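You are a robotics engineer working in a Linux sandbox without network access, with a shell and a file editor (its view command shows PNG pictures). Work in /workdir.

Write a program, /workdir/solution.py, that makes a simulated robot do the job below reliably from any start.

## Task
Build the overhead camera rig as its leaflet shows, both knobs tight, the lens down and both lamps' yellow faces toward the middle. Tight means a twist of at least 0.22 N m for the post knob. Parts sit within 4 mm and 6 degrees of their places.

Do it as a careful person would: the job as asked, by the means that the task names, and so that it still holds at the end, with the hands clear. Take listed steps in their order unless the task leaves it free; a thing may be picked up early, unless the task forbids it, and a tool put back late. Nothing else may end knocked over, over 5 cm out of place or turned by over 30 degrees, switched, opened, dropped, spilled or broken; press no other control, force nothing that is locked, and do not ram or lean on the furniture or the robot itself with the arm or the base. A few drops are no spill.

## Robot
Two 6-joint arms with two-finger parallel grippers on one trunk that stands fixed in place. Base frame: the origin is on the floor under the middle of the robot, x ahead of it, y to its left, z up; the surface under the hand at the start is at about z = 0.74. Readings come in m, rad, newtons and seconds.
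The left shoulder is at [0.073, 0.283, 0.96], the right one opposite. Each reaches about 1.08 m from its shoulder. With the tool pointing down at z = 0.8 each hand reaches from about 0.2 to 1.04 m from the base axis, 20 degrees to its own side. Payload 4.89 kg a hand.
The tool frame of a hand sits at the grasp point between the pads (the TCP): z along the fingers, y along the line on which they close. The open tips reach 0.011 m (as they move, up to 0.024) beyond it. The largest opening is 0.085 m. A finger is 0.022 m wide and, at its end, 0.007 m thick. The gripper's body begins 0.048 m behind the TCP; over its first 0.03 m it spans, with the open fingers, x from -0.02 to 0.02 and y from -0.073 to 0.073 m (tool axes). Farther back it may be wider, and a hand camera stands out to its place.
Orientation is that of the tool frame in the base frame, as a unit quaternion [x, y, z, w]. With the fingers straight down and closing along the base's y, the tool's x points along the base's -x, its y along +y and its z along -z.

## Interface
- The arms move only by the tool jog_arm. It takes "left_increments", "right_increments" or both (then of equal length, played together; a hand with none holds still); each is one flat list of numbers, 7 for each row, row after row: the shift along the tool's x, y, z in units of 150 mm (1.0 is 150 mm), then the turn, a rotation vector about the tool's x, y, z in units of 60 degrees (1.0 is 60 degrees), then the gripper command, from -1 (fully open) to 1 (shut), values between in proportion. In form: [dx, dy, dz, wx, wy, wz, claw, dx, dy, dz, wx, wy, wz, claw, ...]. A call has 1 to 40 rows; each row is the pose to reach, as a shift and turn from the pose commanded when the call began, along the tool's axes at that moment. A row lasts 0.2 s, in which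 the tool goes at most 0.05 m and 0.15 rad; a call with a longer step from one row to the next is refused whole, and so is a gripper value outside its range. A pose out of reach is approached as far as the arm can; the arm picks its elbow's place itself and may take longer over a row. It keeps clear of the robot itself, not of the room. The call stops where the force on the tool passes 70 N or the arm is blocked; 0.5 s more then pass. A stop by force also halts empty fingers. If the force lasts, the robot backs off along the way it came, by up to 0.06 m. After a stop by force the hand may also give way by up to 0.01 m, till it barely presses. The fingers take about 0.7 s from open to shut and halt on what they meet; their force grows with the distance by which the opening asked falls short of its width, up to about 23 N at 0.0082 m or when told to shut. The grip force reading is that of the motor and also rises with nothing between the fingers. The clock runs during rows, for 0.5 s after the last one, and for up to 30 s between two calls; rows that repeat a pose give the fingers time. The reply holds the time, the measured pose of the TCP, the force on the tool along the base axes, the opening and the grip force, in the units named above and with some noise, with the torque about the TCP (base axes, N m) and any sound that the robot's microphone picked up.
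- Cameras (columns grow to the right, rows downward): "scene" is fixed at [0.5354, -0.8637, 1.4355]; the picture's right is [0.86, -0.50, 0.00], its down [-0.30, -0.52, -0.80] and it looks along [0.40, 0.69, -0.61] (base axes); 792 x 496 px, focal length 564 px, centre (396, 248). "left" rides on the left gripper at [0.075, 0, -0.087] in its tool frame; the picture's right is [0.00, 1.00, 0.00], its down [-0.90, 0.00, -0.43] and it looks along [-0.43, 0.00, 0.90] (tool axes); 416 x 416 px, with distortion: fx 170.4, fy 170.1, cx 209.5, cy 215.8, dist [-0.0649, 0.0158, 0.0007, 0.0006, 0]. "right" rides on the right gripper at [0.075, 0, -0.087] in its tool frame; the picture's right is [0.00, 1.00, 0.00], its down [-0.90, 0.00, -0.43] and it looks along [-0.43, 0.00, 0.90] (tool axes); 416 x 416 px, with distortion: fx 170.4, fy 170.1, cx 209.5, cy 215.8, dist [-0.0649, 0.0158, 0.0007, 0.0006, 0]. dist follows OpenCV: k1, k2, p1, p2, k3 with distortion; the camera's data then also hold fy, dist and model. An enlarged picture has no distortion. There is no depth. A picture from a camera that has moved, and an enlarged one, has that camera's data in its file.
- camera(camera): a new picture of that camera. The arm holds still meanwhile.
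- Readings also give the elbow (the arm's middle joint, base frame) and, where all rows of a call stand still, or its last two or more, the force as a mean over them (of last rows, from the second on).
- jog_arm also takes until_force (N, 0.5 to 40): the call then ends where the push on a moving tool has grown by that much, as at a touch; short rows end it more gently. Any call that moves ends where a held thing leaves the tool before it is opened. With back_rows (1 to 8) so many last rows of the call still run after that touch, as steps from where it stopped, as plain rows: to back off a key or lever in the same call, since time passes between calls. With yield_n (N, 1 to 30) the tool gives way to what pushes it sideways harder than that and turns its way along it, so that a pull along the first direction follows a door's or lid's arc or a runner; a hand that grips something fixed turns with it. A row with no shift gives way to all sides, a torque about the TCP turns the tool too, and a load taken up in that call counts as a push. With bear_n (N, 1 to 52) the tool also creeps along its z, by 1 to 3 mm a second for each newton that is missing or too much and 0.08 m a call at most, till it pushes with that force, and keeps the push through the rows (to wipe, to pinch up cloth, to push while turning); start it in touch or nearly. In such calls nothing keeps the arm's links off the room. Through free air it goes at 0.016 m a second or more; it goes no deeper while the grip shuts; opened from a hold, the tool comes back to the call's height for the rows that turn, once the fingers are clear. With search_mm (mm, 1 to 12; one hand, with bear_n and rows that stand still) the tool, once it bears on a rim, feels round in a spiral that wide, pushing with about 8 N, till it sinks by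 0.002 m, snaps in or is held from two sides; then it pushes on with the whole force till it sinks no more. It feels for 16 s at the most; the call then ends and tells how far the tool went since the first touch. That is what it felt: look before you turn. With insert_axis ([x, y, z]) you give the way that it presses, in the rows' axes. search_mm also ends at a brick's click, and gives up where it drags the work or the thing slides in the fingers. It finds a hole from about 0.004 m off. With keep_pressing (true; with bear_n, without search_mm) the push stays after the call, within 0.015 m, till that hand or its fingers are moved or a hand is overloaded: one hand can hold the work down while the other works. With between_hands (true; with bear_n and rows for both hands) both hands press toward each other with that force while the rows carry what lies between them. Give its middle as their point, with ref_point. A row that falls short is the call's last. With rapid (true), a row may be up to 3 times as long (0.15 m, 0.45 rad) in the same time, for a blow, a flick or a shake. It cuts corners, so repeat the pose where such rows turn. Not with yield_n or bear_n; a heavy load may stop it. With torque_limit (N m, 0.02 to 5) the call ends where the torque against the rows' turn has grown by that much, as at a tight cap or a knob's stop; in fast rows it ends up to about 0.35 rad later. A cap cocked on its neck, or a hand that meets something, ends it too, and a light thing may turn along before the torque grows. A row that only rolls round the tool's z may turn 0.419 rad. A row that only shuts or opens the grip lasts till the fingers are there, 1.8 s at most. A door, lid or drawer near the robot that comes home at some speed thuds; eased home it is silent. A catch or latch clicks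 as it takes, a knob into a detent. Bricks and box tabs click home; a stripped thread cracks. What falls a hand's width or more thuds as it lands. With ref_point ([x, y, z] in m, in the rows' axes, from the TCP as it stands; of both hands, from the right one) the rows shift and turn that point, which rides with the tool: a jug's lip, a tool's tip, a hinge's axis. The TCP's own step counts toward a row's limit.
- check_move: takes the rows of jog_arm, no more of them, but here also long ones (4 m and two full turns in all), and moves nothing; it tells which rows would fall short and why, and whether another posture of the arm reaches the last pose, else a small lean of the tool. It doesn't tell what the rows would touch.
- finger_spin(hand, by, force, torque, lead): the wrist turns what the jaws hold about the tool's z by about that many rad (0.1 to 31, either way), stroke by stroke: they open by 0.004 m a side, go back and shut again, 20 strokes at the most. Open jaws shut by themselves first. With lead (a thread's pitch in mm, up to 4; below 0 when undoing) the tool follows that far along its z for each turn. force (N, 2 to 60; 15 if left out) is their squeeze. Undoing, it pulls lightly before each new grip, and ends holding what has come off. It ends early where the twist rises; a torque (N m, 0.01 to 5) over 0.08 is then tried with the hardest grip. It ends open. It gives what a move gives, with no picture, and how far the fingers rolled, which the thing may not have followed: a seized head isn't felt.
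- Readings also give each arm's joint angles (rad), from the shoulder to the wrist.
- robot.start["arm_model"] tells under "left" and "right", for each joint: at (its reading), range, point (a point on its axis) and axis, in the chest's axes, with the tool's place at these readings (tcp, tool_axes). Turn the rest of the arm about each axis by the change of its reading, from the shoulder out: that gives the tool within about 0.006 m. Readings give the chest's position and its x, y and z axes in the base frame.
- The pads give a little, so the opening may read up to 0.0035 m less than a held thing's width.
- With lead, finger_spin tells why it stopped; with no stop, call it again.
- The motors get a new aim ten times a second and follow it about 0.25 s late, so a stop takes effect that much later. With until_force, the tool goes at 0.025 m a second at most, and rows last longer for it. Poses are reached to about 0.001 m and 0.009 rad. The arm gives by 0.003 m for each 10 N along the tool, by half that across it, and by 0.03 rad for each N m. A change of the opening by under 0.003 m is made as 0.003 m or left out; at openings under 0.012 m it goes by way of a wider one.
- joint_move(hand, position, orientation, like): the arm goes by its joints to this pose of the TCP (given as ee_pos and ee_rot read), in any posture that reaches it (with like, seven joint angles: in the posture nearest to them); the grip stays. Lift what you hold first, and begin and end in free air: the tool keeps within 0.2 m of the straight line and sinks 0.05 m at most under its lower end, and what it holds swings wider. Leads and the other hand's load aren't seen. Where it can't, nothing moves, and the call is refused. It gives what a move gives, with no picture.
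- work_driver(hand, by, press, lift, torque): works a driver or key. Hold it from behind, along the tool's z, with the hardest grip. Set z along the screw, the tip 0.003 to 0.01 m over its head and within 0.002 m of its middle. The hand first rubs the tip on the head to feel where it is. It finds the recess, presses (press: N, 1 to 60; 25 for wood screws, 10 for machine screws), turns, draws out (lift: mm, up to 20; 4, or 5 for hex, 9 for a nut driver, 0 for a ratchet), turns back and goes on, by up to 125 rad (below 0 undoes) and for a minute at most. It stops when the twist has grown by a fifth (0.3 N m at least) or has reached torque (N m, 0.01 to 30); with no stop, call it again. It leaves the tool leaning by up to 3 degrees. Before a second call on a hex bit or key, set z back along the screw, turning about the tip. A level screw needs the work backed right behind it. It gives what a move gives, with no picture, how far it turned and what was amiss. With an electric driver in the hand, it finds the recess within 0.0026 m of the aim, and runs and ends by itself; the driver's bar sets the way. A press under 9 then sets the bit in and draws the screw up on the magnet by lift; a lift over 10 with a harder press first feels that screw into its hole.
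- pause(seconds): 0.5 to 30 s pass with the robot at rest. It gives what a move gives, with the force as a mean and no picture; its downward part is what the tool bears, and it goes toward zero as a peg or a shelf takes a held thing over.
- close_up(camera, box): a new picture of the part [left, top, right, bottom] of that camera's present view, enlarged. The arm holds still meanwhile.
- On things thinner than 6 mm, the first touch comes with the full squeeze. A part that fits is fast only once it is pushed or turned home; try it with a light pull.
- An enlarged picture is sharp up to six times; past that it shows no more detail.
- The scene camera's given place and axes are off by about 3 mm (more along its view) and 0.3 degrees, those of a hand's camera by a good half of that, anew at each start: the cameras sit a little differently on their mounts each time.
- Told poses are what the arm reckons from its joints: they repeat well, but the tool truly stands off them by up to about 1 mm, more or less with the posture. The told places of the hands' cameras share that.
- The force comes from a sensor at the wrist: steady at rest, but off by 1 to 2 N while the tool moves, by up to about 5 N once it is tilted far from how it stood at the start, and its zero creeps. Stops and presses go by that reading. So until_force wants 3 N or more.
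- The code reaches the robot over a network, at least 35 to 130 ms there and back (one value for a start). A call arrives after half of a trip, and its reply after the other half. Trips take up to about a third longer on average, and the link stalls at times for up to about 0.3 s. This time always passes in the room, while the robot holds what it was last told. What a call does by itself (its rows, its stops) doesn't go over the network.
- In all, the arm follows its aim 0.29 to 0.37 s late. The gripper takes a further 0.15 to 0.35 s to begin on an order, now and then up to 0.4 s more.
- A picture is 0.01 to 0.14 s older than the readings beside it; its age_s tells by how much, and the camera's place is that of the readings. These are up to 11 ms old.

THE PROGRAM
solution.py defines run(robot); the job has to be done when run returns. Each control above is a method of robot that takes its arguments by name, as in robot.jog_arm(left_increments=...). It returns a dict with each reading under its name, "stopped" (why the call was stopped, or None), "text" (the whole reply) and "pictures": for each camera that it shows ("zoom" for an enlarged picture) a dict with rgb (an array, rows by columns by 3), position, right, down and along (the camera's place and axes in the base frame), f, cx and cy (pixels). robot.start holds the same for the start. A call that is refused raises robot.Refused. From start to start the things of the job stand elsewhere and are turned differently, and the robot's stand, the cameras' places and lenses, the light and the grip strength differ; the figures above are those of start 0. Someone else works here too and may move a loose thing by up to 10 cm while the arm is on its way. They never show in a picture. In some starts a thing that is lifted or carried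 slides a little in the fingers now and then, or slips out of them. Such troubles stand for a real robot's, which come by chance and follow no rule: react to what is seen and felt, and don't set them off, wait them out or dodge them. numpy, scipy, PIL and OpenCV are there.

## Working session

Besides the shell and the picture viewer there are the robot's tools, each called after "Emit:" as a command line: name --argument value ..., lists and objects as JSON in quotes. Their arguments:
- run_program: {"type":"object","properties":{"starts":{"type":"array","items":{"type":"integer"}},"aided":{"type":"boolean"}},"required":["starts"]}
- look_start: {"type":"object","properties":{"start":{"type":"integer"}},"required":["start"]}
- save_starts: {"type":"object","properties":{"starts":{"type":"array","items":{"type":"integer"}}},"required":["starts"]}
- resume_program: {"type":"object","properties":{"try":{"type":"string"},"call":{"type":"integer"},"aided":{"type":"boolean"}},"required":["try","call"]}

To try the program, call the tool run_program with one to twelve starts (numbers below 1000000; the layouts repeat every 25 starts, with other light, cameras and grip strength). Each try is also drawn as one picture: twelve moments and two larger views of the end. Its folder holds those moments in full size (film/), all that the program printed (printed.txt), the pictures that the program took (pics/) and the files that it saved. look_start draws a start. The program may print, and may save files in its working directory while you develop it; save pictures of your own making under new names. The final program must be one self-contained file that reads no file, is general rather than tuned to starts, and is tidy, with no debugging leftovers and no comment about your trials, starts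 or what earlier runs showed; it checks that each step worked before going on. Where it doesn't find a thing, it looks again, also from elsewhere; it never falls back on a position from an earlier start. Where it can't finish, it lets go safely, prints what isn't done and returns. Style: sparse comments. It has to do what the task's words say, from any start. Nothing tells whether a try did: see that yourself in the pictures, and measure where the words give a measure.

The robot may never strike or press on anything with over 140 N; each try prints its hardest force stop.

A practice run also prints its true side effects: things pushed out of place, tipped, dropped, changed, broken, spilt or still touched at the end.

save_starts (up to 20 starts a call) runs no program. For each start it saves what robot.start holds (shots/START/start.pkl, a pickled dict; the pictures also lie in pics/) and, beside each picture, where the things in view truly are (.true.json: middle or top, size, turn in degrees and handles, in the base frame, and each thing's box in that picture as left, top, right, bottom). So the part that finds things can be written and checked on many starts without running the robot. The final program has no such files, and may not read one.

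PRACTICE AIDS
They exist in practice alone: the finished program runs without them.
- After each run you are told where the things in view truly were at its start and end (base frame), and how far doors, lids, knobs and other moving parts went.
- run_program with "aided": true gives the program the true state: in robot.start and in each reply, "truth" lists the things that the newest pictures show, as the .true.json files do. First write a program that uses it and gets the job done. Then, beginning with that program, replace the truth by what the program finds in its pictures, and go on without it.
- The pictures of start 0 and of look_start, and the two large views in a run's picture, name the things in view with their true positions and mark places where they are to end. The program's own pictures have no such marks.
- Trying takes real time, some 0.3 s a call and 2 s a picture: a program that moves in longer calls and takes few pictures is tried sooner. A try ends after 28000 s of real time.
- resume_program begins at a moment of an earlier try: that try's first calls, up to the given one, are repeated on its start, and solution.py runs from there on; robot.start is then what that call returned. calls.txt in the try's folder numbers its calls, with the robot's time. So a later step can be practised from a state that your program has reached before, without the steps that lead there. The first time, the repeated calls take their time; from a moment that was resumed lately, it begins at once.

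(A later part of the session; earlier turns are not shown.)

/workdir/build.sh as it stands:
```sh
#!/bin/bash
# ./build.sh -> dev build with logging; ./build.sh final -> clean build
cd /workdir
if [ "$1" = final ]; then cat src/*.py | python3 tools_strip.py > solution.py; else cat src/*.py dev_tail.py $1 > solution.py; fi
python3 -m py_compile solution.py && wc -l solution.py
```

```bash
cd /workdir && cat src/80_job.py; cat dev_tail.py; cat exp/drop.py; cat /tmp/t5.py
```

```text
# ---------------------------------------------------------------- the job

SURVEY_SPOTS = {1: ((0.56, 0.42), (0.79, 0.42), (0.77, 0.12), (0.56, 0.12)),
                -1: ((0.56, -0.48), (0.79, -0.48), (0.77, -0.18), (0.56, -0.18))}
SURVEY_CHANGES = ((0, 0, 0), (-0.03, 0.05, 20), (0.0, -0.05, -20))
TILES = ((4, 10, 212, 218), (204, 10, 412, 218), (4, 130, 212, 338), (204, 130, 412, 338))
TRIES = 6


class Job(Hands):
    def __init__(self, robot):
        super().__init__(robot)
        self.surveys = 0

    def pictures_of_table(self, side):
        arm, views = self.engage(side, OPEN), []
        dx, dy, turn = SURVEY_CHANGES[self.surveys % len(SURVEY_CHANGES)]
        R = rot(turn * DEG * Z) @ rot(-15 * DEG * Y) @ DOWN
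        for x, y in SURVEY_SPOTS[side]:
            self.go(arm, pose(R, np.array([x + dx, y + dy, 1.15]) - R @ arm.mount[:3, 3]))
            if arm.mount is arm.told_mount:
                arm.calibrate()
            views += [arm.picture(box) for box in TILES]
        if arm.wood is None:
            arm.wood = wood_tone(views)
        for view in views:
            view.wood = arm.wood
        return views

    def pictures_round(self, spot):
        spot = np.r_[spot[:2], TABLE + 0.02]
        arm, views = self.engage(min(SIDES, key=lambda side: norm(spot - shoulder(side))), OPEN), []
        for lean in ((0, -40), (30, -15), (0, 15), (-30, -15)):
            R = rot(np.r_[lean, 0] * DEG) @ DOWN
            tools = np.array([pose(R, spot - R @ (arm.mount[:3, 3] + Z * away)) for away in (0.26, 0.32, 0.38)])
            for T in tools[self.space(arm).allows(tools, 0.025)][:1]:
                self.go(arm, T)
                views.append(arm.look(padded(spot[None], 0.1)))
        return views

    def review(self, views):
        """Follows the base if it has shifted, and forgets the loose parts that have gone from their places."""
        layout = self.layout
        if len(layout.rig) == 1:
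            layout.seats[0].part = None
        for part in layout.loose + layout.rig[:1]:
            seen = fit_resting(part.kind, part.T, views_of(part.kind, part.T, views), self.bodies_besides(part), flips=False)[0]
            if part is layout.base:
                note("base seen", round(seen.score, 2), step(part.T, seen.T, part.T))
                if seen.score > 0.3 and apart(part.kind, seen.T, part.T)[0] > 2.5 * MM:
                    layout.move(part, seen.T)
            elif seen.score < 0.3 and not part.askew:
                note("gone", part.kind.name, round(seen.score, 2))
                layout.forget(part)

    def look_at_seats(self, views):
        """Finds missing parts that stand on their seats."""
        layout = self.layout
        for seat in layout.seats[1:]:
            if seat.kind in layout.missing and not seat.part and seat.on.part:
                home = seat.on.part.T @ seat.T
                fit = fit_edges(seat.kind.shape, home, views_of(seat.kind, home, views), home, [5 * MM] * 3 + [0] * 3,
                                [3 * MM, 3 * MM, 6 * MM, 0.03, 0.03, 0.1], self.bodies_besides())
                fill = colour_match(seat.kind, fit.T, views_of(seat.kind, home, views), self.bodies_besides())[0]
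                note("at seat", seat.kind.name, round(fit.score, 2), fit.count, round(fill, 2))
                if fit.score > 0.45 and fill > 0.8:
                    layout.parts.append(Part(seat.kind, fit.T, askew=not sits_right(seat.kind, fit.T, home)))
                    seat.part = None if layout.parts[-1].askew else layout.parts[-1]

    def survey(self):
        layout = self.layout
        views = [view for side in SIDES for view in self.pictures_of_table(side)]
        self.surveys += 1
        again = self.surveys > 1
        if not again:
            layout.table.map_outline(views)
        self.review(views)
        if layout.missing:
            found = detect(views, layout.table, layout.missing, layout.parts, again)
            if again:
                note("rough", [(part.kind.name, round(part.score, 2), part.middle * 1000, part.T[2, :3]) for part in found])
                sure = [part.kind for part in found if part.score > 0.4]
                spots = [spot for kind, spot in layout.traces.items() if layout.missing.count(kind) > sure.count(kind)]
                for spot in spots + [part.middle for part in found]:
                    views += self.pictures_round(spot)
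                found = detect(views, layout.table, layout.missing, layout.parts, again)
            layout.parts += found
            note("found", [(part.kind.name, round(part.score, 2), part.middle * 1000, part.T[2, :3]) for part in found] if again else len(found))
            self.look_at_seats(views)
        layout.table.map_clutter(views, layout.parts)
        if layout.missing:
            raise Trouble("not found: " + ", ".join(kind.name for kind in layout.missing))

    def stage(self, part, carry, place):
        """Sets a part down at another place on the table."""
        if carry is None:
            part, carry, place = self.layout.clearing(part)
            note("CLEAR", part.kind.name)
        arm = self.engage(carry.side, carry.take_opening)
        if self.take(arm, part, carry):
            self.set_down(arm, place)

    def drag(self, goal, hands):
        layout = self.layout
        for _ in range(5):
            shift, turn = apart(layout.base.kind, layout.base.T, goal)
            if shift < 5 * MM and turn < 1.5 * DEG:
                return
            way, holds = layout.drag(goal, hands)
            grips = {self.arms[side]: inverse(way[0]) @ tools[0] for side, (tools, _) in holds.items()}
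            self.withdraw()
            for arm, grip in grips.items():
                arm.jaws(holds[arm.side][1].min())
                tool = layout.base.T @ grip
                fit = self.measure_fixed(arm, layout.base, [tool], tool[:3, 3], 0.1)
                if fit.score < 0.25:
                    raise Lost(layout.base)
                self.close_in(arm, layout.base, fit.T @ grip)
                arm.grip()
                if abs(arm.width - 30.8 * MM) > 3 * MM:
                    raise Trouble("the fingers did not get the socket")
            start = layout.base.T
            count = int(max(norm(apply(way[-1], SOCKETS) - apply(start, SOCKETS))) / 0.006) + 1
            poses = between(start, way[-1], np.minimum(np.arange(1, count + 3) / count, 1))
            stopped = self.link.play({arm: list(poses @ inverse(start) @ arm.T) for arm in grips})
            note("  dragged", stopped, [arm.force for arm in grips])
            layout.move(layout.base, way[-1])
            for arm in grips:
                arm.jaws(holds[arm.side][1].min())
            views = []
            for arm in grips:
                arm.glide(backed(arm.T), step=0.01)
                views.append(arm.look(padded(outline_of(layout.base), 0.01)))
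            seen = fit_resting(layout.base.kind, layout.base.T, views, self.bodies_besides(layout.base), 8 * MM, False)[0]
            note("  base", round(seen.score, 2), seen.T[:3, 3] * 1000, yaw_of(seen.T) / DEG)
            layout.move(layout.base, seen.T)
        raise Trouble("the base does not come to its place")

    def place_base(self):
        layout = self.layout
        layout.seats[0].part = next(part for part in layout.parts if part.kind.name == "base")
        for _ in range(6):
            pulled, goal, way, blockers = layout.base_way()
            if not blockers:
                break
            seat = layout.last_seat(blockers[0].kind)
            note("BLOCKER", seat.kind.name)
            self.stage(blockers[0], *layout.staging(blockers[0], seat, goal, [Part(layout.base.kind, T) for T in way[::2]])[1:])
        else:
            raise Trouble("the base's way does not come clear")
        self.drag(pulled, 1)
        self.drag(goal, 2)
        layout.order_twins()

    def fetch_far_parts(self):
        """Brings forward what the rig would shut in."""
        layout = self.layout
        for part in layout.loose:
            seat = layout.last_seat(part.kind)
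            if layout.shut_in(part, seat):
                cost, carry, place = layout.staging(part, seat, layout.base.T)
                note("FETCH", part.kind.name, cost)
                if carry:
                    self.stage(part, carry, place)

    def find_seat(self, arm, seat, tool):
        """Where a part has to end, as the arm that brings it sees the place."""
        home = seat.on.part.T @ seat.T
        mouth = home[:3, 3] + Z * seat.kind.depth * MM
        anchors = [(stud.part, apply(stud.part.T, Z * 192 * MM), 0.03) for stud in seat.studs]
        anchors = anchors or [(seat.on.part, mouth, 0.09 if seat.kind.name == "dish" else max(0.04, norm(seat.kind.shape.bounds[1, :2]) + 0.012))]
        found = []
        for part, site, radius in anchors:
            tools = [shifted(tool, (site - mouth) * share) for share in ((0, 0.4, 0.8, 1.2) if seat.studs else (0,))]
            fit = self.measure_fixed(arm, part, tools, site, radius)
            if fit.score < 0.25:
                raise Trouble(f"the {part.kind.name} is not where it was")
            found.append(apply(fit.T @ inverse(part.T), site))
        along = found[1] - found[0] if seat.studs else (fit.T @ seat.T)[:3, 0]
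        return flat(*(np.mean(found, axis=0) - Z * seat.kind.depth * MM), np.arctan2(along[1], along[0]))

    def mount(self, seat, part, carry):
        kind = part.kind
        arm = self.engage(carry.side, carry.take_opening)
        home = self.find_seat(arm, seat, carry.put)
        if not self.take(arm, part, carry):
            return
        turned, opening = self.bring(arm, home, kind.depth * MM + 6 * MM, seat.on.kind)
        self.insert(arm, turned)
        tool = arm.T
        seat.tight = kind.name == "knob" and self.tighten(arm, turned, kind.proud * MM)
        self.let_go(arm, opening)
        part.T, part.askew = home, False
        fit = self.measure_fixed(arm, part, [tool], part.middle, 0.2)
        note("  VERIFY", kind.name, round(fit.score, 2), (apply(fit.T, kind.middle) - part.middle) * 1000, round(apart(kind, fit.T, home)[1] / DEG, 1))
        if fit.score < 0.22:
            raise Lost(part)
        part.T, part.askew = fit.T, not sits_right(kind, fit.T, home)
        if part.askew:
            raise Trouble(f"the {kind.name} does not sit right")
        seat.part = part

    def retighten(self, seat):
        """Turns a knob that is on its stud already."""
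        layout, knob = self.layout, seat.part
        puts = layout.puts(seat, layout.base.T, [part for part in layout.rig if part is not knob], layout.loose)
        side = min(SIDES, key=lambda side: puts[side].costs.min())
        best = puts[side].costs.argmin()
        arm, tool = self.engage(side, puts[side].openings[best]), puts[side].tools[best]
        knob.T = self.measure_fixed(arm, knob, [tool], knob.middle, 0.2).T
        self.close_in(arm, knob, shifted(tool, knob.T[:3, 3] - seat.nominal(layout.base.T)[:3, 3]))
        seat.tight = self.tighten(arm, knob.T, 0.0)
        self.let_go(arm, puts[side].openings[best])

    def assemble(self):
        layout = self.layout
        for kind in KINDS.values():
            if kind.name in ("dish", "post") and any(part.kind is kind for part in layout.loose):
                self.fetch_far_parts()
            for _ in range(8):
                undone = [seat for seat in layout.seats if seat.kind is kind and not seat.done]
                if not undone:
                    break
                if undone[0].part:
                    self.retighten(undone[0])
                    continue
                seat, part, carry = layout.pairing(kind)[0]
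                cost, first, place = layout.staging(part, seat, layout.base.T) if carry.cost > 2 else (np.inf, None, None)
                if np.isfinite(carry.cost) and carry.cost < cost + 1:
                    note("MOUNT", kind.name, round(carry.cost, 2), carry.side, "lean", [round(np.arccos(-T[2, 2]) / DEG) for T in (carry.take, carry.put)], "t", self.link.readings["t"])
                    self.mount(seat, part, carry)
                else:
                    note("STAGE", kind.name, cost)
                    self.stage(part, first, place)
            else:
                raise Trouble(f"the {kind.name} does not get to its seat")

    def free_hands(self):
        for arm in self.arms.values():
            if arm.load and arm.holds:
                try:
                    self.set_aside(arm)
                except Trouble as trouble:
                    note("aside failed", trouble)
                    if arm.load and arm.holds:
                        self.drop_off(arm)
            if arm.load:
                self.layout.forget(arm.load)
                arm.load = None
            if arm.shut:
                arm.jaws(min(OPEN, arm.width + SLACKS[1]))
                arm.glide(backed(arm.T), step=0.005, until_force=10)

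    def work(self):
        self.free_hands()
        self.survey()
        if len(self.layout.rig) < 2:
            self.place_base()
        self.assemble()


def run(robot):
    job, failures = Job(robot), []
    while failures.count(len(job.layout.rig)) < TRIES:
        try:
            job.work()
            break
        except Exception as trouble:
            print("Trouble:", trouble)
            if not isinstance(trouble, Trouble): note(traceback.format_exc()[-900:])
            failures.append(len(job.layout.rig))
            if isinstance(trouble, Lost) and trouble.part not in job.layout.rig[1:]:
                job.layout.forget(trouble.part)
    for last in (job.free_hands, job.withdraw):
        try:
            last()
        except Trouble as trouble:
            print("Trouble:", trouble)
    undone = [seat.kind.name for seat in job.layout.seats if not seat.done]
    print("Not done: " + ", ".join(undone) if undone else "The rig is built.")


# dev only
import pickle, resource, sys, time, traceback
np.set_printoptions(precision=1, suppress=True, linewidth=200)
LOG = []
CALLS = [0]
SHOTS = [0]
OUT = open("log.txt", "w")
def note(*a):
    print(f"[{CALLS[0]}]", *[round(float(x), 4) if isinstance(x, float) else x for x in a], file=OUT, flush=True)
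def print(*a, _print=print, **k):
    if "file" not in k: note("PRINT", *a)
    _print(*a, **k)
def step(frame, A, B):
    return untwist(inverse(frame) @ A @ inverse(B) @ frame) * 1000
_call = Link.call
def _logged(self, control, **kw):
    r = _call(self, control, **kw)
    CALLS[0] += 1
    low = r["text"].lower()
    if any(w in low for w in ("sound", "click", "thud", "crack", "heard", "microphone")): note("TEXT", [l for l in r["text"].split("\n") if not l.startswith(("left", "right", "chest", "t:"))])
    if r["stopped"] and "until_force" not in kw: note("STOP", control, r["stopped"])
    return r
Link.call = _logged
_picture = Arm.picture
def _pic(self, box):
    v = _picture(self, box); v.number = CALLS[0]; v.width = self.width * 1000; v.index = SHOTS[0]; SHOTS[0] += 1
    return v
Arm.picture = _pic
def _name(shape):
    return next((k.name for k in KINDS.values() if k.shape is shape), None)
VIEWS = {}
def _pack(v):
    if v.number not in VIEWS:
        VIEWS[v.number] = {k: x for k, x in v.__dict__.items() if k not in ("labels", "blinds", "rgb")}
    return v.number
_fit = fit_edges
def fit_edges(shape, T, views, frame, spans, sigmas, others=()):
    fit = _fit(shape, T, views, frame, spans, sigmas, others)
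    if len(views) <= 2 and _name(shape) and views and views[0].number > CALLS[0] - 8 and sys._getframe(2).f_code.co_name not in ("detect", "survey", "review"):
        LOG.append(dict(call=views[-1].number, kind=_name(shape), prior=T, frame=frame, spans=spans, sigmas=sigmas, fit=fit.T, score=fit.score,
                        others=[(_name(s), U) for s, U in others], why=sys._getframe(1).f_code.co_name, views=[_pack(v) for v in views]))
    return fit
STATES = {}
SURVEYS = []
def _state(job):
    L = job.layout
    return dict(parts=[(p.kind.name, p.T, p.score, p.askew) for p in L.parts], table=dict(L.table.__dict__, cells=None, gaps=L.table.gaps.astype(np.float16)),
                seats=[(s.kind.name, s.nominal(np.eye(4)), L.parts.index(s.part) if s.part in L.parts else None) for s in L.seats],
                arms={k: (a.mount, a.told_mount, a.wood, a.claw) for k, a in job.arms.items()})
def _checkpoint(name):
    inner = getattr(Job, name)
    def outer(self, *a, **k):
        STATES[CALLS[0]] = _state(self)
        return inner(self, *a, **k)
    setattr(Job, name, outer)
for _n in ("mount", "stage", "survey"): _checkpoint(_n)
_table = Job.pictures_of_table
def _tab(self, *a):
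    views = _table(self, *a)
    SURVEYS.append([_pack(v) for v in views])
    return views
Job.pictures_of_table = _tab
_round = Job.pictures_round
def _rnd(self, *a):
    views = _round(self, *a)
    SURVEYS[-1] += [_pack(v) for v in views]
    return views
Job.pictures_round = _rnd
_run = run
def run(robot):
    try:
        _run(robot)
    except BaseException:
        note(traceback.format_exc()[-900:]); print("CRASH")
    finally:
        pickle.dump(dict(fits=LOG, views=VIEWS, states=STATES, surveys=SURVEYS), open("fits.pkl", "wb"))
        note("cpu", time.process_time(), "rss", resource.getrusage(0).ru_maxrss // 1024)

# dev: lets go of each part once, early in its carry
DROPPED = set()
_bring = Job.bring
_chance = np.random.default_rng(int(time.time()) % 100000)
def _br(self, arm, T, height, support=None):
    part = arm.load
    if support is not None and part.kind.name not in DROPPED and part.kind.name in DROP_KINDS:
        DROPPED.add(part.kind.name)
        cost, U, opening = self.way_to_put(arm, T, height, support)
        rows = Router(self.space(arm), arm.T, shifted(U, Z * (height + 0.02)) @ inverse(arm.held)).rows()
        n = int(_chance.integers(2, 6))
        arm.play(rows[:n])
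        U = arm.T @ arm.held
        note("DROP", part.kind.name, n, "low", round((outline_of(Part(part.kind, U))[:, 2].min() - TABLE) * 1000), U[:3, 3] * 1000)
        arm.claw = float(np.clip(1 - 2 * (arm.width + 0.012) / OPEN, -1, 1))
        arm.play([arm.T] * 3 + [shifted(arm.T, Z * 0.01)] + [shifted(arm.T, Z * 0.03)] * 3)
        arm.grip()
        self.check_load(arm)
    return _bring(self, arm, T, height, support)
Job.bring = _br
DROP_KINDS = set(KINDS)
import sys,time; sys.path.insert(0,'/workdir')
from tools_fits import *
np.set_printoptions(precision=2,suppress=True,linewidth=200)
for s,name,call in ((0,'camera',1350),(3,'lamp',None),(6,'post',None),(10,'knob',1066),(10,'knob',1284)):
    D=load_run(f'runs/025_start{s}'); S=D['states'][call or sorted(D['states'])[-1]]; L=load_layout(S); kind=KINDS[name]
    if call==1284:
        p=[p for p in L.loose if p.kind is kind and p.T[2,2]<.9][0]; p.T=flat(*p.middle[:2],TABLE,yaw_of(p.T))@kind.resting(kind.rests[1])
    for step in range(3):
        t=time.time(); seat,part,carry=L.pairing(kind)[0]
        cost,first,place=L.staging(part,seat,L.base.T)
        lean=lambda c:[round(np.arccos(-T[2,2])/DEG) for T in (c.take,c.put)]
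        print(s,name,part.middle,'rest',kind.rest_of(part.T),'direct',round(carry.cost,2),'stage',round(cost,2),first and (kind.rest_of(place),lean(first),first.width,place[:3,3]),round(time.time()-t))
        if np.isfinite(carry.cost) and carry.cost<cost+1: print('   mount',lean(carry)); break
        if first is None:
            try: part,first,place=L.clearing(part); print('   clear',part.kind.name,place[:3,3])
            except Trouble as e: print(e); break
        part.T=place
    lab={}
    for n in D['surveys'][0]:
        v=D['view'][n]; S0=load_layout(D['states'][[k for k in sorted(D['states']) if D['states'][k]['parts']][0]])
        v.wood=S['arms'][1 if v.camera=='left' else -1][2]
        for p in S0.parts:
            if p.kind.name in('base','lamp','camera'): lab[p.kind.name]=lab.get(p.kind.name,0)+np.bincount(colours(v)[v.mask([p.body])&~v.mask(v.blinds)],minlength=7)
    print({k:(x/x.sum())[[0,4,5,6]] for k,x in lab.items()})
```

```bash
cd /workdir && ./build.sh && mkdir -p versions && cp -r src versions/src_026 && ls runs | tail -15; df -h /workdir | tail -1; cat tools_log.sh; sed -n 1,80p tools_fits.py
```

```text
2317 solution.py
023_start5
023_start7
024_start3
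024_start5
024_start7
025_start0
025_start1
025_start10
025_start2
025_start3
025_start4
025_start5
025_start6
025_start7
025_start8
/dev/vda        252G  5.9G   76G   8% /
#!/bin/bash
# tools_log.sh RUNDIR [grep pattern] -> compact log
sed -e 's/np.float64(\([^)]*\))/\1/g; s/array(//g; s/\([0-9]\)\. /\1 /g; s/\([0-9]\)\.\]/\1]/g; s/-0 /0 /g; s/  */ /g; s/\[ /[/g; s/ \]/]/g' $1/log.txt | grep -E "${2:-.}" | cut -c1-${3:-200}
"""python tools_fits.py RUNDIR out.png [calls...]  -> sheet of logged fits (call = its last picture; suffix r = raw, p = prior)"""
import sys
from dev_common import *
def load_run(folder):
    D=pickle.load(open(folder+'/fits.pkl','rb'))
    files=sorted(glob.glob(folder+'/pics/*_zoom.png'),key=lambda f:int(f.split('/')[-1].split('_')[0]))
    class Lazy(dict):
        def __missing__(self,n):
            d=D['views'][n]; v=View.__new__(View); v.__dict__.update(d); v.rgb=cv2.imdecode(d['rgb'],1) if 'rgb' in d else cv2.imread(files[d['index']])[...,::-1].copy(); v.labels=None
            v.blinds=[(hand_shape(round(v.width)),v.tool)]; self[n]=v; return v
    D['view']=Lazy()
    for e in D['fits']:
        e['shape']=KINDS[e['kind']].shape; e['bodies']=[(KINDS[n].shape,U) for n,U in e['others'] if n]
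    return D
def load_layout(state):
    L=Layout(); cells=L.table.cells; L.table.__dict__.update(state['table']); L.table.cells=cells; L.table.gaps=L.table.gaps.astype(float)
    L.parts=[Part(KINDS[n],T,s,a) for n,T,s,a in state['parts']]; seats=[]
    for n,T,k in state['seats']:
        seat=next(s for s in L.seats if s.kind.name==n and norm(s.nominal(np.eye(4))[:3,3]-T[:3,3])<.01); seats.append(seat)
        seat.part=None if k is None else L.parts[k]
    L.seats=seats
    return L
def show(v,e,size=620,raw=False,T=None):
    scale=size/v.size[0]
    im=cv2.resize((255*(v.rgb/255.)**0.7).astype(np.uint8),None,fx=scale,fy=scale,interpolation=cv2.INTER_CUBIC)
    if not raw:
        T=e['fit'] if T is None else T
        P,t=visible_edges(e['shape'],T,v,e['bodies'])
        if len(P):
            uv,n=project_edges(v,T,P,t);o,w=match_edges(v,uv,n,1.0)
            for (a,b),ww in zip((uv+.5)*scale-.5,w): cv2.circle(im,(int(round(a*8)),int(round(b*8))),6,(0,255,0) if ww>.4 else (255,0,255),-1,cv2.LINE_AA,3)
    label=f"{v.number} {e['why']} {e['kind']} {e['score']:.2f}" if e else str(v.number)
    cv2.putText(im,label,(4,16),0,.5,(255,255,255),3);cv2.putText(im,label,(4,16),0,.5,(0,0,0),1)
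    return im
def grid(ims,cols,out):
    h=max(i.shape[0] for i in ims);w=max(i.shape[1] for i in ims)
    S=np.zeros((h*(-(-len(ims)//cols)),w*cols,3),np.uint8)
    for k,i in enumerate(ims): S[k//cols*h:k//cols*h+i.shape[0],k%cols*w:k%cols*w+i.shape[1]]=i
    cv2.imwrite(out,S[...,::-1])
if __name__=='__main__':
    import os
    if os.path.exists(sys.argv[2]): os.remove(sys.argv[2])
    items=[]; runs={}
    for a in sys.argv[3:]:
        folder=sys.argv[1]
        if ':' in a: s,a=a.split(':'); folder+='_start'+s
        D=runs[folder]=runs.get(folder) or load_run(folder)
        c=int(''.join(ch for ch in a if ch.isdigit()))
        es=[e for e in D['fits'] if c-2<=e['call']<=c]
        if not es: print('none',a); continue
        last=max(e['call'] for e in es); e=max((e for e in es if e['call']==last),key=lambda e:e['score'])
        items+=[(D['view'][n],e,'r' in a,e['prior'] if 'p' in a else None) for n in (e['views'][-1:] if 'o' in a else e['views'])]
    size=520 if len(items)<=6 else 400
    grid([show(v,e,size,raw,T) for v,e,raw,T in items],min(len(items),3 if len(items)<=6 else 4),sys.argv[2])
```

Emit:
run_program --starts '[25,26,27,28,29,30,31,32,33,34]'

```text
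start 25: the program ran to its end; ended at 1518 s after 684 calls; force stops 0; side effects: none; picture: runs/026_start25/film.png
truly, at the start (base frame, m): rig base middle [0.876, -0.072, 0.76], turned -85.0 degrees; prop dish middle [1.042, -0.393, 0.756], turned 117.0 degrees; cross bar middle [0.734, -0.086, 0.754], turned -91.0 degrees; square post middle [0.822, 0.334, 0.75], turned -91.0 degrees; camera cradle middle [0.806, -0.387, 0.75], turned -137.0 degrees; pocket camera middle [0.671, -0.353, 0.766], turned -86.0 degrees; diffuser hood middle [0.778, 0.182, 0.756], turned -72.0 degrees; microphone middle [0.662, -0.257, 0.773], turned 29.0 degrees; video lamp middle [0.666, 0.125, 0.781], turned 129.0 degrees; microphone windscreen middle [0.851, -0.515, 0.761], turned -100.0 degrees; diffuser hood middle [0.666, 0.022, 0.756], turned -81.0 degrees; square post middle [0.76, 0.268, 0.75], turned -78.0 degrees; video lamp middle [0.773, 0.418, 0.781], turned -16.0 degrees; post knob middle [1.044, -0.184, 0.75], turned -145.0 degrees; post knob middle [1.08, -0.495, 0.75], turned 119.0 degrees; chili relish pot middle [0.677, 0.51, 0.758], turned -90.0 degrees
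truly, at the end (base frame, m): rig base middle [0.831, -0.041, 0.76], turned -84.0 degrees; prop dish middle [0.851, -0.038, 0.768], turned -177.0 degrees; cross bar middle [0.85, -0.039, 0.936], turned -84.0 degrees; square post middle [0.835, 0.11, 0.848], turned -86.0 degrees; camera cradle middle [0.85, -0.039, 0.942], turned 96.0 degrees; pocket camera middle [0.851, -0.039, 0.944], turned -84.0 degrees; diffuser hood middle [0.786, 0.059, 0.82], turned 6.0 degrees; microphone middle [0.861, -0.139, 0.965], turned 35.0 degrees; video lamp middle [0.807, -0.15, 0.793], turned -174.0 degrees; microphone windscreen middle [0.861, -0.139, 0.993], turned -80.0 degrees; diffuser hood middle [0.807, -0.15, 0.82], turned -174.0 degrees; square post middle [0.866, -0.188, 0.848], turned -86.0 degrees; video lamp middle [0.785, 0.06, 0.793], turned 6.0 degrees; post knob middle [0.835, 0.11, 0.942], turned 176.0 degrees; post knob middle [0.866, -0.188, 0.942], turned 169.0 degrees; artichoke fritter middle [0.677, 0.61, 0.758], turned -114.0 degrees
The rig is built.

start 26: the program ran to its end; ended at 1496 s after 668 calls; force stops 0; side effects: none; picture: runs/026_start26/film.png
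truly, at the start (base frame, m): rig base middle [0.862, -0.082, 0.76], turned -88.0 degrees; prop dish middle [1.064, -0.208, 0.756], turned 28.0 degrees; cross bar middle [0.677, -0.067, 0.754], turned -81.0 degrees; square post middle [0.74, 0.336, 0.75], turned -89.0 degrees; camera cradle middle [0.864, -0.378, 0.75], turned 40.0 degrees; pocket camera middle [0.68, -0.329, 0.766], turned 123.0 degrees; diffuser hood middle [0.673, 0.408, 0.756], turned 70.0 degrees; microphone middle [0.739, -0.51, 0.773], turned -148.0 degrees; video lamp middle [0.672, 0.239, 0.781], turned -118.0 degrees; microphone windscreen middle [0.712, -0.426, 0.761], turned 52.0 degrees; diffuser hood middle [0.871, 0.146, 0.756], turned -144.0 degrees; square post middle [0.831, 0.246, 0.75], turned -91.0 degrees; video lamp middle [0.927, 0.388, 0.781], turned -121.0 degrees; post knob middle [1.075, -0.318, 0.75], turned 174.0 degrees; post knob middle [1.085, -0.4, 0.75], turned -178.0 degrees; chili relish pot middle [0.677, 0.51, 0.758], turned -90.0 degrees
truly, at the end (base frame, m): rig base middle [0.83, -0.089, 0.76], turned -84.0 degrees; prop dish middle [0.851, -0.087, 0.768], turned 4.0 degrees; cross bar middle [0.85, -0.087, 0.936], turned -84.0 degrees; square post middle [0.866, -0.237, 0.848], turned -176.0 degrees; camera cradle middle [0.85, -0.087, 0.942], turned 96.0 degrees; pocket camera middle [0.85, -0.086, 0.944], turned -84.0 degrees; diffuser hood middle [0.785, 0.011, 0.82], turned 6.0 degrees; microphone middle [0.861, -0.186, 0.965], turned -128.0 degrees; video lamp middle [0.807, -0.197, 0.793], turned -174.0 degrees; microphone windscreen middle [0.86, -0.186, 0.993], turned 73.0 degrees; diffuser hood middle [0.806, -0.197, 0.82], turned -174.0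 degrees; square post middle [0.835, 0.062, 0.848], turned -86.0 degrees; video lamp middle [0.785, 0.012, 0.793], turned 6.0 degrees; post knob middle [0.835, 0.062, 0.942], turned 98.0 degrees; post knob middle [0.866, -0.237, 0.942], turned -178.0 degrees; artichoke fritter middle [0.677, 0.61, 0.758], turned -114.0 degrees
The rig is built.

start 27: the program ran to its end; ended at 1593 s after 779 calls; force stops 0; side effects: none; picture: runs/026_start27/film.png
truly, at the start (base frame, m): rig base middle [0.879, -0.161, 0.76], turned -83.0 degrees; prop dish middle [1.092, -0.409, 0.756], turned -77.0 degrees; cross bar middle [0.703, -0.081, 0.754], turned -91.0 degrees; square post middle [0.795, 0.219, 0.75], turned -88.0 degrees; camera cradle middle [0.761, -0.437, 0.75], turned -86.0 degrees; pocket camera middle [0.907, -0.428, 0.766], turned 102.0 degrees; diffuser hood middle [0.944, 0.195, 0.756], turned 174.0 degrees; microphone middle [0.743, -0.328, 0.773], turned 75.0 degrees; video lamp middle [0.928, 0.066, 0.781], turned 104.0 degrees; microphone windscreen middle [0.686, -0.433, 0.761], turned 5.0 degrees; diffuser hood middle [0.786, 0.291, 0.756], turned -91.0 degrees; square post middle [0.793, 0.175, 0.75], turned -90.0 degrees; video lamp middle [0.801, 0.121, 0.781], turned -149.0 degrees; post knob middle [1.079, -0.317, 0.75], turned 93.0 degrees; post knob middle [0.894, -0.536, 0.75], turned -29.0 degrees; chili relish pot middle [0.677, 0.41, 0.758], turned -90.0 degrees
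truly, at the end (base frame, m): rig base middle [0.8, -0.11, 0.76], turned -84.0 degrees; prop dish middle [0.82, -0.109, 0.768], turned -56.0 degrees; cross bar middle [0.82, -0.108, 0.936], turned -83.0 degrees; square post middle [0.804, 0.041, 0.848], turned -86.0 degrees; camera cradle middle [0.82, -0.108, 0.942], turned 97.0 degrees; pocket camera middle [0.819, -0.108, 0.944], turned -83.0 degrees; diffuser hood middle [0.776, -0.219, 0.82], turned -174.0 degrees; microphone middle [0.832, -0.208, 0.965], turned 81.0 degrees; video lamp middle [0.754, -0.009, 0.793], turned 6.0 degrees; microphone windscreen middle [0.832, -0.207, 0.993], turned 28.0 degrees; diffuser hood middle [0.754, -0.01, 0.82], turned -174.0 degrees; square post middle [0.836, -0.257, 0.848], turned -86.0 degrees; video lamp middle [0.777, -0.219, 0.793], turned -174.0 degrees; post knob middle [0.836, -0.257, 0.942], turned 32.0 degrees; post knob middle [0.804, 0.041, 0.942], turned -43.0 degrees; artichoke fritter middle [0.677, 0.58, 0.758], turned -73.0 degrees
Trouble: the fingers did not get the cradle
The rig is built.

start 28: the program ran to its end; ended at 1780 s after 891 calls; force stops 0; side effects: none; picture: runs/026_start28/film.png
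truly, at the start (base frame, m): rig base middle [0.888, -0.088, 0.76], turned -88.0 degrees; prop dish middle [0.95, -0.479, 0.756], turned -5.0 degrees; cross bar middle [0.69, -0.113, 0.754], turned -87.0 degrees; square post middle [0.75, 0.34, 0.75], turned -73.0 degrees; camera cradle middle [0.771, -0.352, 0.75], turned -88.0 degrees; pocket camera middle [0.706, -0.482, 0.766], turned -163.0 degrees; diffuser hood middle [0.93, 0.176, 0.756], turned 6.0 degrees; microphone middle [0.675, -0.337, 0.773], turned 77.0 degrees; video lamp middle [0.701, 0.128, 0.781], turned 58.0 degrees; microphone windscreen middle [0.903, -0.313, 0.761], turned 55.0 degrees; diffuser hood middle [0.706, 0.432, 0.756], turned 68.0 degrees; square post middle [0.815, 0.263, 0.75], turned -90.0 degrees; video lamp middle [0.814, 0.189, 0.781], turned 11.0 degrees; post knob middle [1.066, -0.363, 0.75], turned 25.0 degrees; post knob middle [1.012, -0.281, 0.75], turned 12.0 degrees; chili relish pot middle [0.677, 0.51, 0.758], turned -90.0 degrees
truly, at the end (base frame, m): rig base middle [0.841, -0.072, 0.76], turned -84.0 degrees; prop dish middle [0.861, -0.07, 0.768], turned 17.0 degrees; cross bar middle [0.862, -0.07, 0.936], turned -84.0 degrees; square post middle [0.877, -0.219, 0.848], turned -176.0 degrees; camera cradle middle [0.861, -0.069, 0.942], turned -84.0 degrees; pocket camera middle [0.861, -0.069, 0.944], turned -84.0 degrees; diffuser hood middle [0.817, -0.179, 0.82], turned 6.0 degrees; microphone middle [0.873, -0.169, 0.965], turned 83.0 degrees; video lamp middle [0.817, -0.18, 0.793], turned -174.0 degrees; microphone windscreen middle [0.872, -0.169, 0.993], turned 45.0 degrees; diffuser hood middle [0.795, 0.028, 0.82], turned 6.0 degrees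; square post middle [0.845, 0.079, 0.848], turned -86.0 degrees; video lamp middle [0.795, 0.028, 0.793], turned 6.0 degrees; post knob middle [0.877, -0.219, 0.942], turned -114.0 degrees; post knob middle [0.845, 0.079, 0.942], turned -42.0 degrees; artichoke fritter middle [0.677, 0.61, 0.758], turned -114.0 degrees
Trouble: the knob is not where it was
Trouble: the post has left the fingers
Trouble: the bar has left the fingers
The rig is built.

start 29: the program ran to its end; ended at 1587 s after 696 calls; force stops 0; side effects: none; picture: runs/026_start29/film.png
truly, at the start (base frame, m): rig base middle [0.861, -0.143, 0.76], turned -88.0 degrees; prop dish middle [1.06, -0.554, 0.756], turned 98.0 degrees; cross bar middle [0.723, -0.25, 0.754], turned -90.0 degrees; square post middle [0.888, 0.265, 0.75], turned -56.0 degrees; camera cradle middle [1.046, -0.271, 0.75], turned -43.0 degrees; pocket camera middle [0.931, -0.477, 0.766], turned -20.0 degrees; diffuser hood middle [0.667, 0.088, 0.756], turned -175.0 degrees; microphone middle [0.73, -0.542, 0.773], turned 18.0 degrees; video lamp middle [0.749, 0.269, 0.781], turned -45.0 degrees; microphone windscreen middle [0.639, -0.248, 0.761], turned -178.0 degrees; diffuser hood middle [0.893, 0.128, 0.756], turned 69.0 degrees; square post middle [0.732, 0.161, 0.75], turned -85.0 degrees; video lamp middle [0.666, -0.048, 0.781], turned -88.0 degrees; post knob middle [0.9, -0.387, 0.75], turned 17.0 degrees; post knob middle [0.828, -0.446, 0.75], turned 16.0 degrees; chili relish pot middle [0.677, 0.41, 0.758], turned -90.0 degrees
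truly, at the end (base frame, m): rig base middle [0.821, -0.111, 0.76], turned -84.0 degrees; prop dish middle [0.842, -0.108, 0.768], turned 180.0 degrees; cross bar middle [0.842, -0.11, 0.936], turned -84.0 degrees; square post middle [0.857, -0.258, 0.848], turned -86.0 degrees; camera cradle middle [0.842, -0.109, 0.942], turned 96.0 degrees; pocket camera middle [0.842, -0.109, 0.944], turned -84.0 degrees; diffuser hood middle [0.797, -0.22, 0.82], turned -174.0 degrees; microphone middle [0.853, -0.209, 0.965], turned 38.0 degrees; video lamp middle [0.776, -0.01, 0.793], turned 6.0 degrees; microphone windscreen middle [0.852, -0.208, 0.993], turned 113.0 degrees; diffuser hood middle [0.776, -0.01, 0.82], turned 6.0 degrees; square post middle [0.826, 0.04, 0.848], turned -86.0 degrees; video lamp middle [0.797, -0.219, 0.793], turned -174.0 degrees; post knob middle [0.826, 0.04, 0.942], turned 32.0 degrees; post knob middle [0.857, -0.258, 0.942], turned -35.0 degrees; artichoke fritter middle [0.677, 0.58, 0.758], turned -73.0 degrees
The rig is built.

start 30: the program ran to its end; ended at 1412 s after 597 calls; force stops 0; side effects: none; picture: runs/026_start30/film.png
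truly, at the start (base frame, m): rig base middle [0.845, -0.041, 0.76], turned -94.0 degrees; prop dish middle [0.951, -0.301, 0.756], turned -174.0 degrees; cross bar middle [0.707, -0.075, 0.754], turned -90.0 degrees; square post middle [0.758, 0.368, 0.75], turned -120.0 degrees; camera cradle middle [0.802, -0.436, 0.75], turned 98.0 degrees; pocket camera middle [0.697, -0.345, 0.766], turned 157.0 degrees; diffuser hood middle [0.997, -0.126, 0.756], turned 18.0 degrees; microphone middle [0.919, -0.432, 0.773], turned -92.0 degrees; video lamp middle [0.719, 0.196, 0.781], turned 3.0 degrees; microphone windscreen middle [1.018, -0.432, 0.761], turned 0.0 degrees; diffuser hood middle [0.638, 0.12, 0.756], turned 101.0 degrees; square post middle [0.812, 0.27, 0.75], turned -95.0 degrees; video lamp middle [0.894, 0.186, 0.781], turned 179.0 degrees; post knob middle [0.71, -0.473, 0.75], turned 81.0 degrees; post knob middle [0.814, -0.273, 0.75], turned -120.0 degrees; chili relish pot middle [0.677, 0.51, 0.758], turned -90.0 degrees
truly, at the end (base frame, m): rig base middle [0.831, -0.04, 0.76], turned -90.0 degrees; prop dish middle [0.851, -0.04, 0.768], turned -145.0 degrees; cross bar middle [0.851, -0.04, 0.936], turned -90.0 degrees; square post middle [0.85, -0.19, 0.848], turned -93.0 degrees; camera cradle middle [0.851, -0.04, 0.942], turned -90.0 degrees; pocket camera middle [0.85, -0.039, 0.944], turned -90.0 degrees; diffuser hood middle [0.796, -0.145, 0.82], turned -1.0 degrees; microphone middle [0.851, -0.14, 0.965], turned -62.0 degrees; video lamp middle [0.797, 0.066, 0.793], turned 0.0 degrees; microphone windscreen middle [0.851, -0.14, 0.993], turned 32.0 degrees; diffuser hood middle [0.796, 0.065, 0.82], turned -180.0 degrees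; square post middle [0.851, 0.11, 0.848], turned -92.0 degrees; video lamp middle [0.796, -0.145, 0.793], turned 179.0 degrees; post knob middle [0.85, -0.19, 0.942], turned 97.0 degrees; post knob middle [0.851, 0.11, 0.942], turned 166.0 degrees; artichoke fritter middle [0.677, 0.61, 0.758], turned -114.0 degrees
The rig is built.

start 31: the program ran to its end; ended at 1431 s after 641 calls; force stops 0; side effects: none; picture: runs/026_start31/film.png
truly, at the start (base frame, m): rig base middle [0.859, -0.135, 0.76], turned -85.0 degrees; prop dish middle [0.91, -0.393, 0.756], turned -157.0 degrees; cross bar middle [0.707, -0.175, 0.754], turned -90.0 degrees; square post middle [0.772, 0.24, 0.75], turned -84.0 degrees; camera cradle middle [0.793, -0.426, 0.75], turned -93.0 degrees; pocket camera middle [0.683, -0.436, 0.766], turned 58.0 degrees; diffuser hood middle [0.936, 0.311, 0.756], turned -86.0 degrees; microphone middle [0.649, -0.178, 0.773], turned -124.0 degrees; video lamp middle [0.709, 0.087, 0.781], turned -97.0 degrees; microphone windscreen middle [0.882, -0.552, 0.761], turned 139.0 degrees; diffuser hood middle [0.925, 0.125, 0.756], turned 135.0 degrees; square post middle [0.778, 0.191, 0.75], turned -89.0 degrees; video lamp middle [0.926, 0.21, 0.781], turned -51.0 degrees; post knob middle [0.646, -0.572, 0.75], turned 10.0 degrees; post knob middle [0.968, -0.595, 0.75], turned -122.0 degrees; chili relish pot middle [0.677, 0.41, 0.758], turned -90.0 degrees
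truly, at the end (base frame, m): rig base middle [0.839, -0.074, 0.76], turned -84.0 degrees; prop dish middle [0.86, -0.072, 0.768], turned -121.0 degrees; cross bar middle [0.86, -0.072, 0.936], turned -84.0 degrees; square post middle [0.874, -0.221, 0.848], turned -176.0 degrees; camera cradle middle [0.859, -0.072, 0.942], turned -84.0 degrees; pocket camera middle [0.859, -0.071, 0.944], turned -84.0 degrees; diffuser hood middle [0.794, 0.027, 0.82], turned 6.0 degrees; microphone middle [0.87, -0.171, 0.965], turned -133.0 degrees; video lamp middle [0.815, -0.181, 0.793], turned -174.0 degrees; microphone windscreen middle [0.869, -0.172, 0.993], turned 160.0 degrees; diffuser hood middle [0.814, -0.182, 0.82], turned -174.0 degrees; square post middle [0.843, 0.078, 0.848], turned -86.0 degrees; video lamp middle [0.793, 0.027, 0.793], turned 6.0 degrees; post knob middle [0.843, 0.078, 0.942], turned 32.0 degrees; post knob middle [0.874, -0.221, 0.942], turned 178.0 degrees; artichoke fritter middle [0.677, 0.58, 0.758], turned -73.0 degrees
The rig is built.

start 32: the program ran to its end; ended at 1545 s after 677 calls; force stops 0; side effects: none; picture: runs/026_start32/film.png
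truly, at the start (base frame, m): rig base middle [0.834, -0.083, 0.76], turned -84.0 degrees; prop dish middle [1.005, -0.367, 0.756], turned -73.0 degrees; cross bar middle [0.707, -0.075, 0.754], turned -90.0 degrees; square post middle [0.725, 0.345, 0.75], turned -81.0 degrees; camera cradle middle [1.058, -0.186, 0.75], turned 128.0 degrees; pocket camera middle [0.78, -0.396, 0.766], turned 19.0 degrees; diffuser hood middle [0.859, 0.35, 0.756], turned -102.0 degrees; microphone middle [0.921, -0.348, 0.773], turned 90.0 degrees; video lamp middle [0.64, -0.021, 0.781], turned 167.0 degrees; microphone windscreen middle [0.667, -0.352, 0.761], turned 77.0 degrees; diffuser hood middle [0.779, 0.158, 0.756], turned 1.0 degrees; square post middle [0.909, 0.246, 0.75], turned -72.0 degrees; video lamp middle [0.671, 0.253, 0.781], turned -137.0 degrees; post knob middle [0.884, -0.408, 0.75], turned 159.0 degrees; post knob middle [0.82, -0.49, 0.75], turned 23.0 degrees; chili relish pot middle [0.677, 0.51, 0.758], turned -90.0 degrees
truly, at the end (base frame, m): rig base middle [0.834, -0.083, 0.76], turned -84.0 degrees; prop dish middle [0.854, -0.081, 0.768], turned -37.0 degrees; cross bar middle [0.854, -0.081, 0.936], turned -84.0 degrees; square post middle [0.837, 0.068, 0.848], turned -86.0 degrees; camera cradle middle [0.854, -0.082, 0.942], turned -83.0 degrees; pocket camera middle [0.854, -0.081, 0.944], turned -83.0 degrees; diffuser hood middle [0.788, 0.018, 0.82], turned -173.0 degrees; microphone middle [0.865, -0.18, 0.965], turned 97.0 degrees; video lamp middle [0.811, -0.191, 0.793], turned -174.0 degrees; microphone windscreen middle [0.865, -0.181, 0.993], turned 83.0 degrees; diffuser hood middle [0.81, -0.191, 0.82], turned 6.0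 degrees; square post middle [0.87, -0.23, 0.848], turned -176.0 degrees; video lamp middle [0.787, 0.017, 0.793], turned 7.0 degrees; post knob middle [0.837, 0.068, 0.942], turned 105.0 degrees; post knob middle [0.87, -0.23, 0.942], turned -47.0 degrees; artichoke fritter middle [0.677, 0.61, 0.758], turned -114.0 degrees
Trouble: not found: lamp
The rig is built.

start 33: the program ran to its end; ended at 1532 s after 655 calls; force stops 0; side effects: none; picture: runs/026_start33/film.png
truly, at the start (base frame, m): rig base middle [0.861, -0.026, 0.76], turned -95.0 degrees; prop dish middle [1.076, -0.112, 0.756], turned 25.0 degrees; cross bar middle [0.707, -0.109, 0.754], turned -89.0 degrees; square post middle [0.791, 0.326, 0.75], turned -95.0 degrees; camera cradle middle [0.862, -0.3, 0.75], turned -117.0 degrees; pocket camera middle [0.631, -0.201, 0.766], turned 93.0 degrees; diffuser hood middle [0.944, 0.264, 0.756], turned 58.0 degrees; microphone middle [0.701, -0.389, 0.773], turned 24.0 degrees; video lamp middle [0.711, 0.154, 0.781], turned 37.0 degrees; microphone windscreen middle [0.914, -0.42, 0.761], turned 178.0 degrees; diffuser hood middle [0.8, 0.392, 0.756], turned 12.0 degrees; square post middle [0.803, 0.232, 0.75], turned -87.0 degrees; video lamp middle [0.644, 0.256, 0.781], turned -144.0 degrees; post knob middle [0.803, -0.418, 0.75], turned 85.0 degrees; post knob middle [1.034, -0.231, 0.75], turned -97.0 degrees; chili relish pot middle [0.677, 0.51, 0.758], turned -90.0 degrees
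truly, at the end (base frame, m): rig base middle [0.831, -0.038, 0.76], turned -90.0 degrees; prop dish middle [0.853, -0.038, 0.768], turned 10.0 degrees; cross bar middle [0.851, -0.039, 0.936], turned -90.0 degrees; square post middle [0.85, -0.188, 0.848], turned -93.0 degrees; camera cradle middle [0.852, -0.039, 0.942], turned -90.0 degrees; pocket camera middle [0.851, -0.038, 0.944], turned -90.0 degrees; diffuser hood middle [0.796, -0.142, 0.82], turned 0.0 degrees; microphone middle [0.851, -0.139, 0.965], turned 55.0 degrees; video lamp middle [0.796, 0.067, 0.793], turned -1.0 degrees; microphone windscreen middle [0.851, -0.139, 0.993], turned -153.0 degrees; diffuser hood middle [0.796, 0.067, 0.82], turned -1.0 degrees; square post middle [0.852, 0.112, 0.848], turned -93.0 degrees; video lamp middle [0.796, -0.143, 0.793], turned 180.0 degrees; post knob middle [0.852, 0.112, 0.942], turned 94.0 degrees; post knob middle [0.85, -0.188, 0.942], turned -125.0 degrees; artichoke fritter middle [0.677, 0.61, 0.758], turned -114.0 degrees
The rig is built.

start 34: the program ran to its end; ended at 1470 s after 665 calls; force stops 0; side effects: none; picture: runs/026_start34/film.png
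truly, at the start (base frame, m): rig base middle [0.857, -0.075, 0.76], turned -90.0 degrees; prop dish middle [0.931, -0.322, 0.756], turned -9.0 degrees; cross bar middle [0.733, -0.066, 0.754], turned -86.0 degrees; square post middle [0.791, 0.316, 0.75], turned -88.0 degrees; camera cradle middle [0.825, -0.371, 0.75], turned -96.0 degrees; pocket camera middle [0.685, -0.387, 0.766], turned 149.0 degrees; diffuser hood middle [0.76, 0.405, 0.756], turned 25.0 degrees; microphone middle [0.68, -0.479, 0.773], turned -105.0 degrees; video lamp middle [0.64, -0.054, 0.781], turned -121.0 degrees; microphone windscreen middle [1.042, -0.348, 0.761], turned -142.0 degrees; diffuser hood middle [0.649, 0.032, 0.756], turned 163.0 degrees; square post middle [0.741, 0.2, 0.75], turned -58.0 degrees; video lamp middle [0.907, 0.173, 0.781], turned -82.0 degrees; post knob middle [1.024, -0.457, 0.75], turned 24.0 degrees; post knob middle [0.993, -0.21, 0.75], turned 24.0 degrees; chili relish pot middle [0.677, 0.51, 0.758], turned -90.0 degrees
truly, at the end (base frame, m): rig base middle [0.833, -0.063, 0.76], turned -90.0 degrees; prop dish middle [0.853, -0.062, 0.768], turned 21.0 degrees; cross bar middle [0.852, -0.063, 0.936], turned -90.0 degrees; square post middle [0.852, 0.087, 0.848], turned -92.0 degrees; camera cradle middle [0.852, -0.062, 0.942], turned 91.0 degrees; pocket camera middle [0.852, -0.062, 0.944], turned -89.0 degrees; diffuser hood middle [0.797, 0.042, 0.82], turned 0.0 degrees; microphone middle [0.853, -0.162, 0.965], turned -83.0 degrees; video lamp middle [0.798, -0.167, 0.793], turned -180.0 degrees; microphone windscreen middle [0.853, -0.163, 0.993], turned -138.0 degrees; diffuser hood middle [0.798, -0.167, 0.82], turned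 -180.0 degrees; square post middle [0.853, -0.213, 0.848], turned -92.0 degrees; video lamp middle [0.797, 0.042, 0.793], turned 0.0 degrees; post knob middle [0.853, -0.213, 0.942], turned 31.0 degrees; post knob middle [0.852, 0.087, 0.942], turned -49.0 degrees; artichoke fritter middle [0.677, 0.61, 0.758], turned -114.0 degrees
The rig is built.
```

```bash
cd /workdir; for s in 25 26 27 28 29 30 31 32 33 34; do echo "== $s"; ./tools_log.sh runs/026_start$s 'PRINT|STAGE|CLEAR|BLOCKER|FETCH|TEXT|hook|search|push|SLID|gone|found \[|rough|aside|cpu' 170; done; ls runs/026_start25; cat runs/026_start25/printed.txt | head
```

```text
== 25
[48] BLOCKER bar
[111] FETCH knob 1.0443
[138] FETCH knob 1.3107
[443] STAGE knob 0.5687
[669] load SLID [0.21, 0.43, 0.5] [1 0 -1 -3.4 -47.5 0] 0.0347
[684] PRINT The rig is built.
[684] cpu 63.1663 rss 317
== 26
[82] FETCH knob 1.172
[109] FETCH knob 1.3854
[298] hook 21.0
[299] push -1.4 False
[379] search [-1.1 -0.9 2.4 -0.2 -6.4 -24.2]
[386] search [0.4 0.1 2.3 0.2 -12.2 3.9]
[432] STAGE knob 0.7267
[480] load SLID [0.34, 0.4, 0.46] [1.8 0.5 -2.1 -18.6 -1.5 -11] 0.0385
[668] PRINT The rig is built.
[668] cpu 59.152 rss 264
== 27
[48] BLOCKER bar
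[113] FETCH knob 1.3608
[277] hook 21.7
[278] push -0.4 False
[318] STAGE post 2.1428
[466] STAGE knob 0.8883
[587] PRINT Trouble: the fingers did not get the cradle
[779] PRINT The rig is built.
[779] cpu 71.7213 rss 317
== 28
[84] FETCH knob 0.6685
[113] FETCH knob 1.0254
[119] PRINT Trouble: the knob is not where it was
[165] rough [('knob', 0.61, [1070.9, -458.8, 750.3]), [0., -0., 1]))]
[169] found [('knob', 0.59, [1070.1, -458.4, 750.7]), [-0., -0., 1]))]
[169] FETCH knob 1.032
[431] PRINT Trouble: the post has left the fingers
[479] rough [('post', 0.58, [816.3, 258.4, 750.2]), [-1., 0., -0]))]
[488] found [('post', 0.62, [815.9, 258.4, 750.2]), [-1., 0., -0]))]
[546] PRINT Trouble: the bar has left the fingers
[595] rough [('bar', 0.67, [705.9, -110.7, 751.7]), [0., 0., 1]))]
[605] found [('bar', 0.55, [705.4, -110.9, 752.9]), [0., 0., 1]))]
[642] STAGE knob 1.0665
[891] PRINT The rig is built.
[891] cpu 124.5979 rss 298
== 29
[48] BLOCKER bar
[109] FETCH cradle 1.845
[308] hook 21.9
[309] push -1.0 False
[317] STAGE post 1.5571
[453] STAGE knob 0.8652
[696] PRINT The rig is built.
[696] cpu 64.984 rss 334
== 30
[351] STAGE knob 0.8319
[570] load SLID [0.14, 0.42, 0.57] [1.9 -0.1 -0.6 3.1 -82.4 0.2] 0.0339
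[597] PRINT The rig is built.
[597] cpu 57.5387 rss 261
== 31
[86] FETCH knob 0.613
[275] hook 21.2
[276] push -0.7 False
[391] STAGE knob 1.4961
[617] load SLID [0.31, 0.39, 0.54] [0.4 -0.1 -0.8 1.6 -57.3 0] 0.0345
[641] PRINT The rig is built.
[641] cpu 58.195 rss 263
== 32
[48] PRINT Trouble: not found: lamp
[94] rough [('lamp', 0.3, [638.9, -20.7, 779.5]), [0., 0., -1]))]
[104] found [('lamp', 0.62, [639.7, -21.1, 780.6]), [0., 0., 1]))]
[104] FETCH cradle 3.4147
[121] load SLID [0.27, 0.6, 0.71] [3.6 0 -0.4 -0.2 5.4 -4.5] 0.0048
[133] FETCH post 1.3638
[439] STAGE knob 0.8783
[454] load SLID [0.46, 0.53, 0.65] [0.8 -0.2 -0.2 12 15.3 -1.4] 0.0384
[677] PRINT The rig is built.
[677] cpu 148.5283 rss 262
== 33
[86] FETCH knob 0.9212
[349] search [-3.5 0.3 2.6 11.2 -8.8 -2.4]
[409] STAGE knob 1.2199
[639] load SLID [0.06, 0.37, 0.5] [1.4 0 -1 -2.6 -67.1 -0.3] 0.0341
[655] PRINT The rig is built.
[655] cpu 59.3859 rss 263
== 34
[48] BLOCKER bar
[112] FETCH knob 0.8696
[128] load SLID [0.36, 0.51, 0.57] [1.3 -0.1 -0.8 -9.1 8.6 -14.7] 0.0383
[142] FETCH knob 0.6779
[156] load SLID [0.32, 0.5, 0.58] [1 0.3 0 0.4 11.1 -3.5] 0.038
[362] search [-2.7 -0.5 3 -2.8 -8 0.8]
[642] load SLID [0.22, 0.4, 0.67] [2 0.1 -0.3 1.8 -53 0] 0.034
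[665] PRINT The rig is built.
[665] cpu 66.2375 rss 335
calls.txt
film
film.png
fits.pkl
log.txt
pics
printed.txt
solution.py
The rig is built.
```

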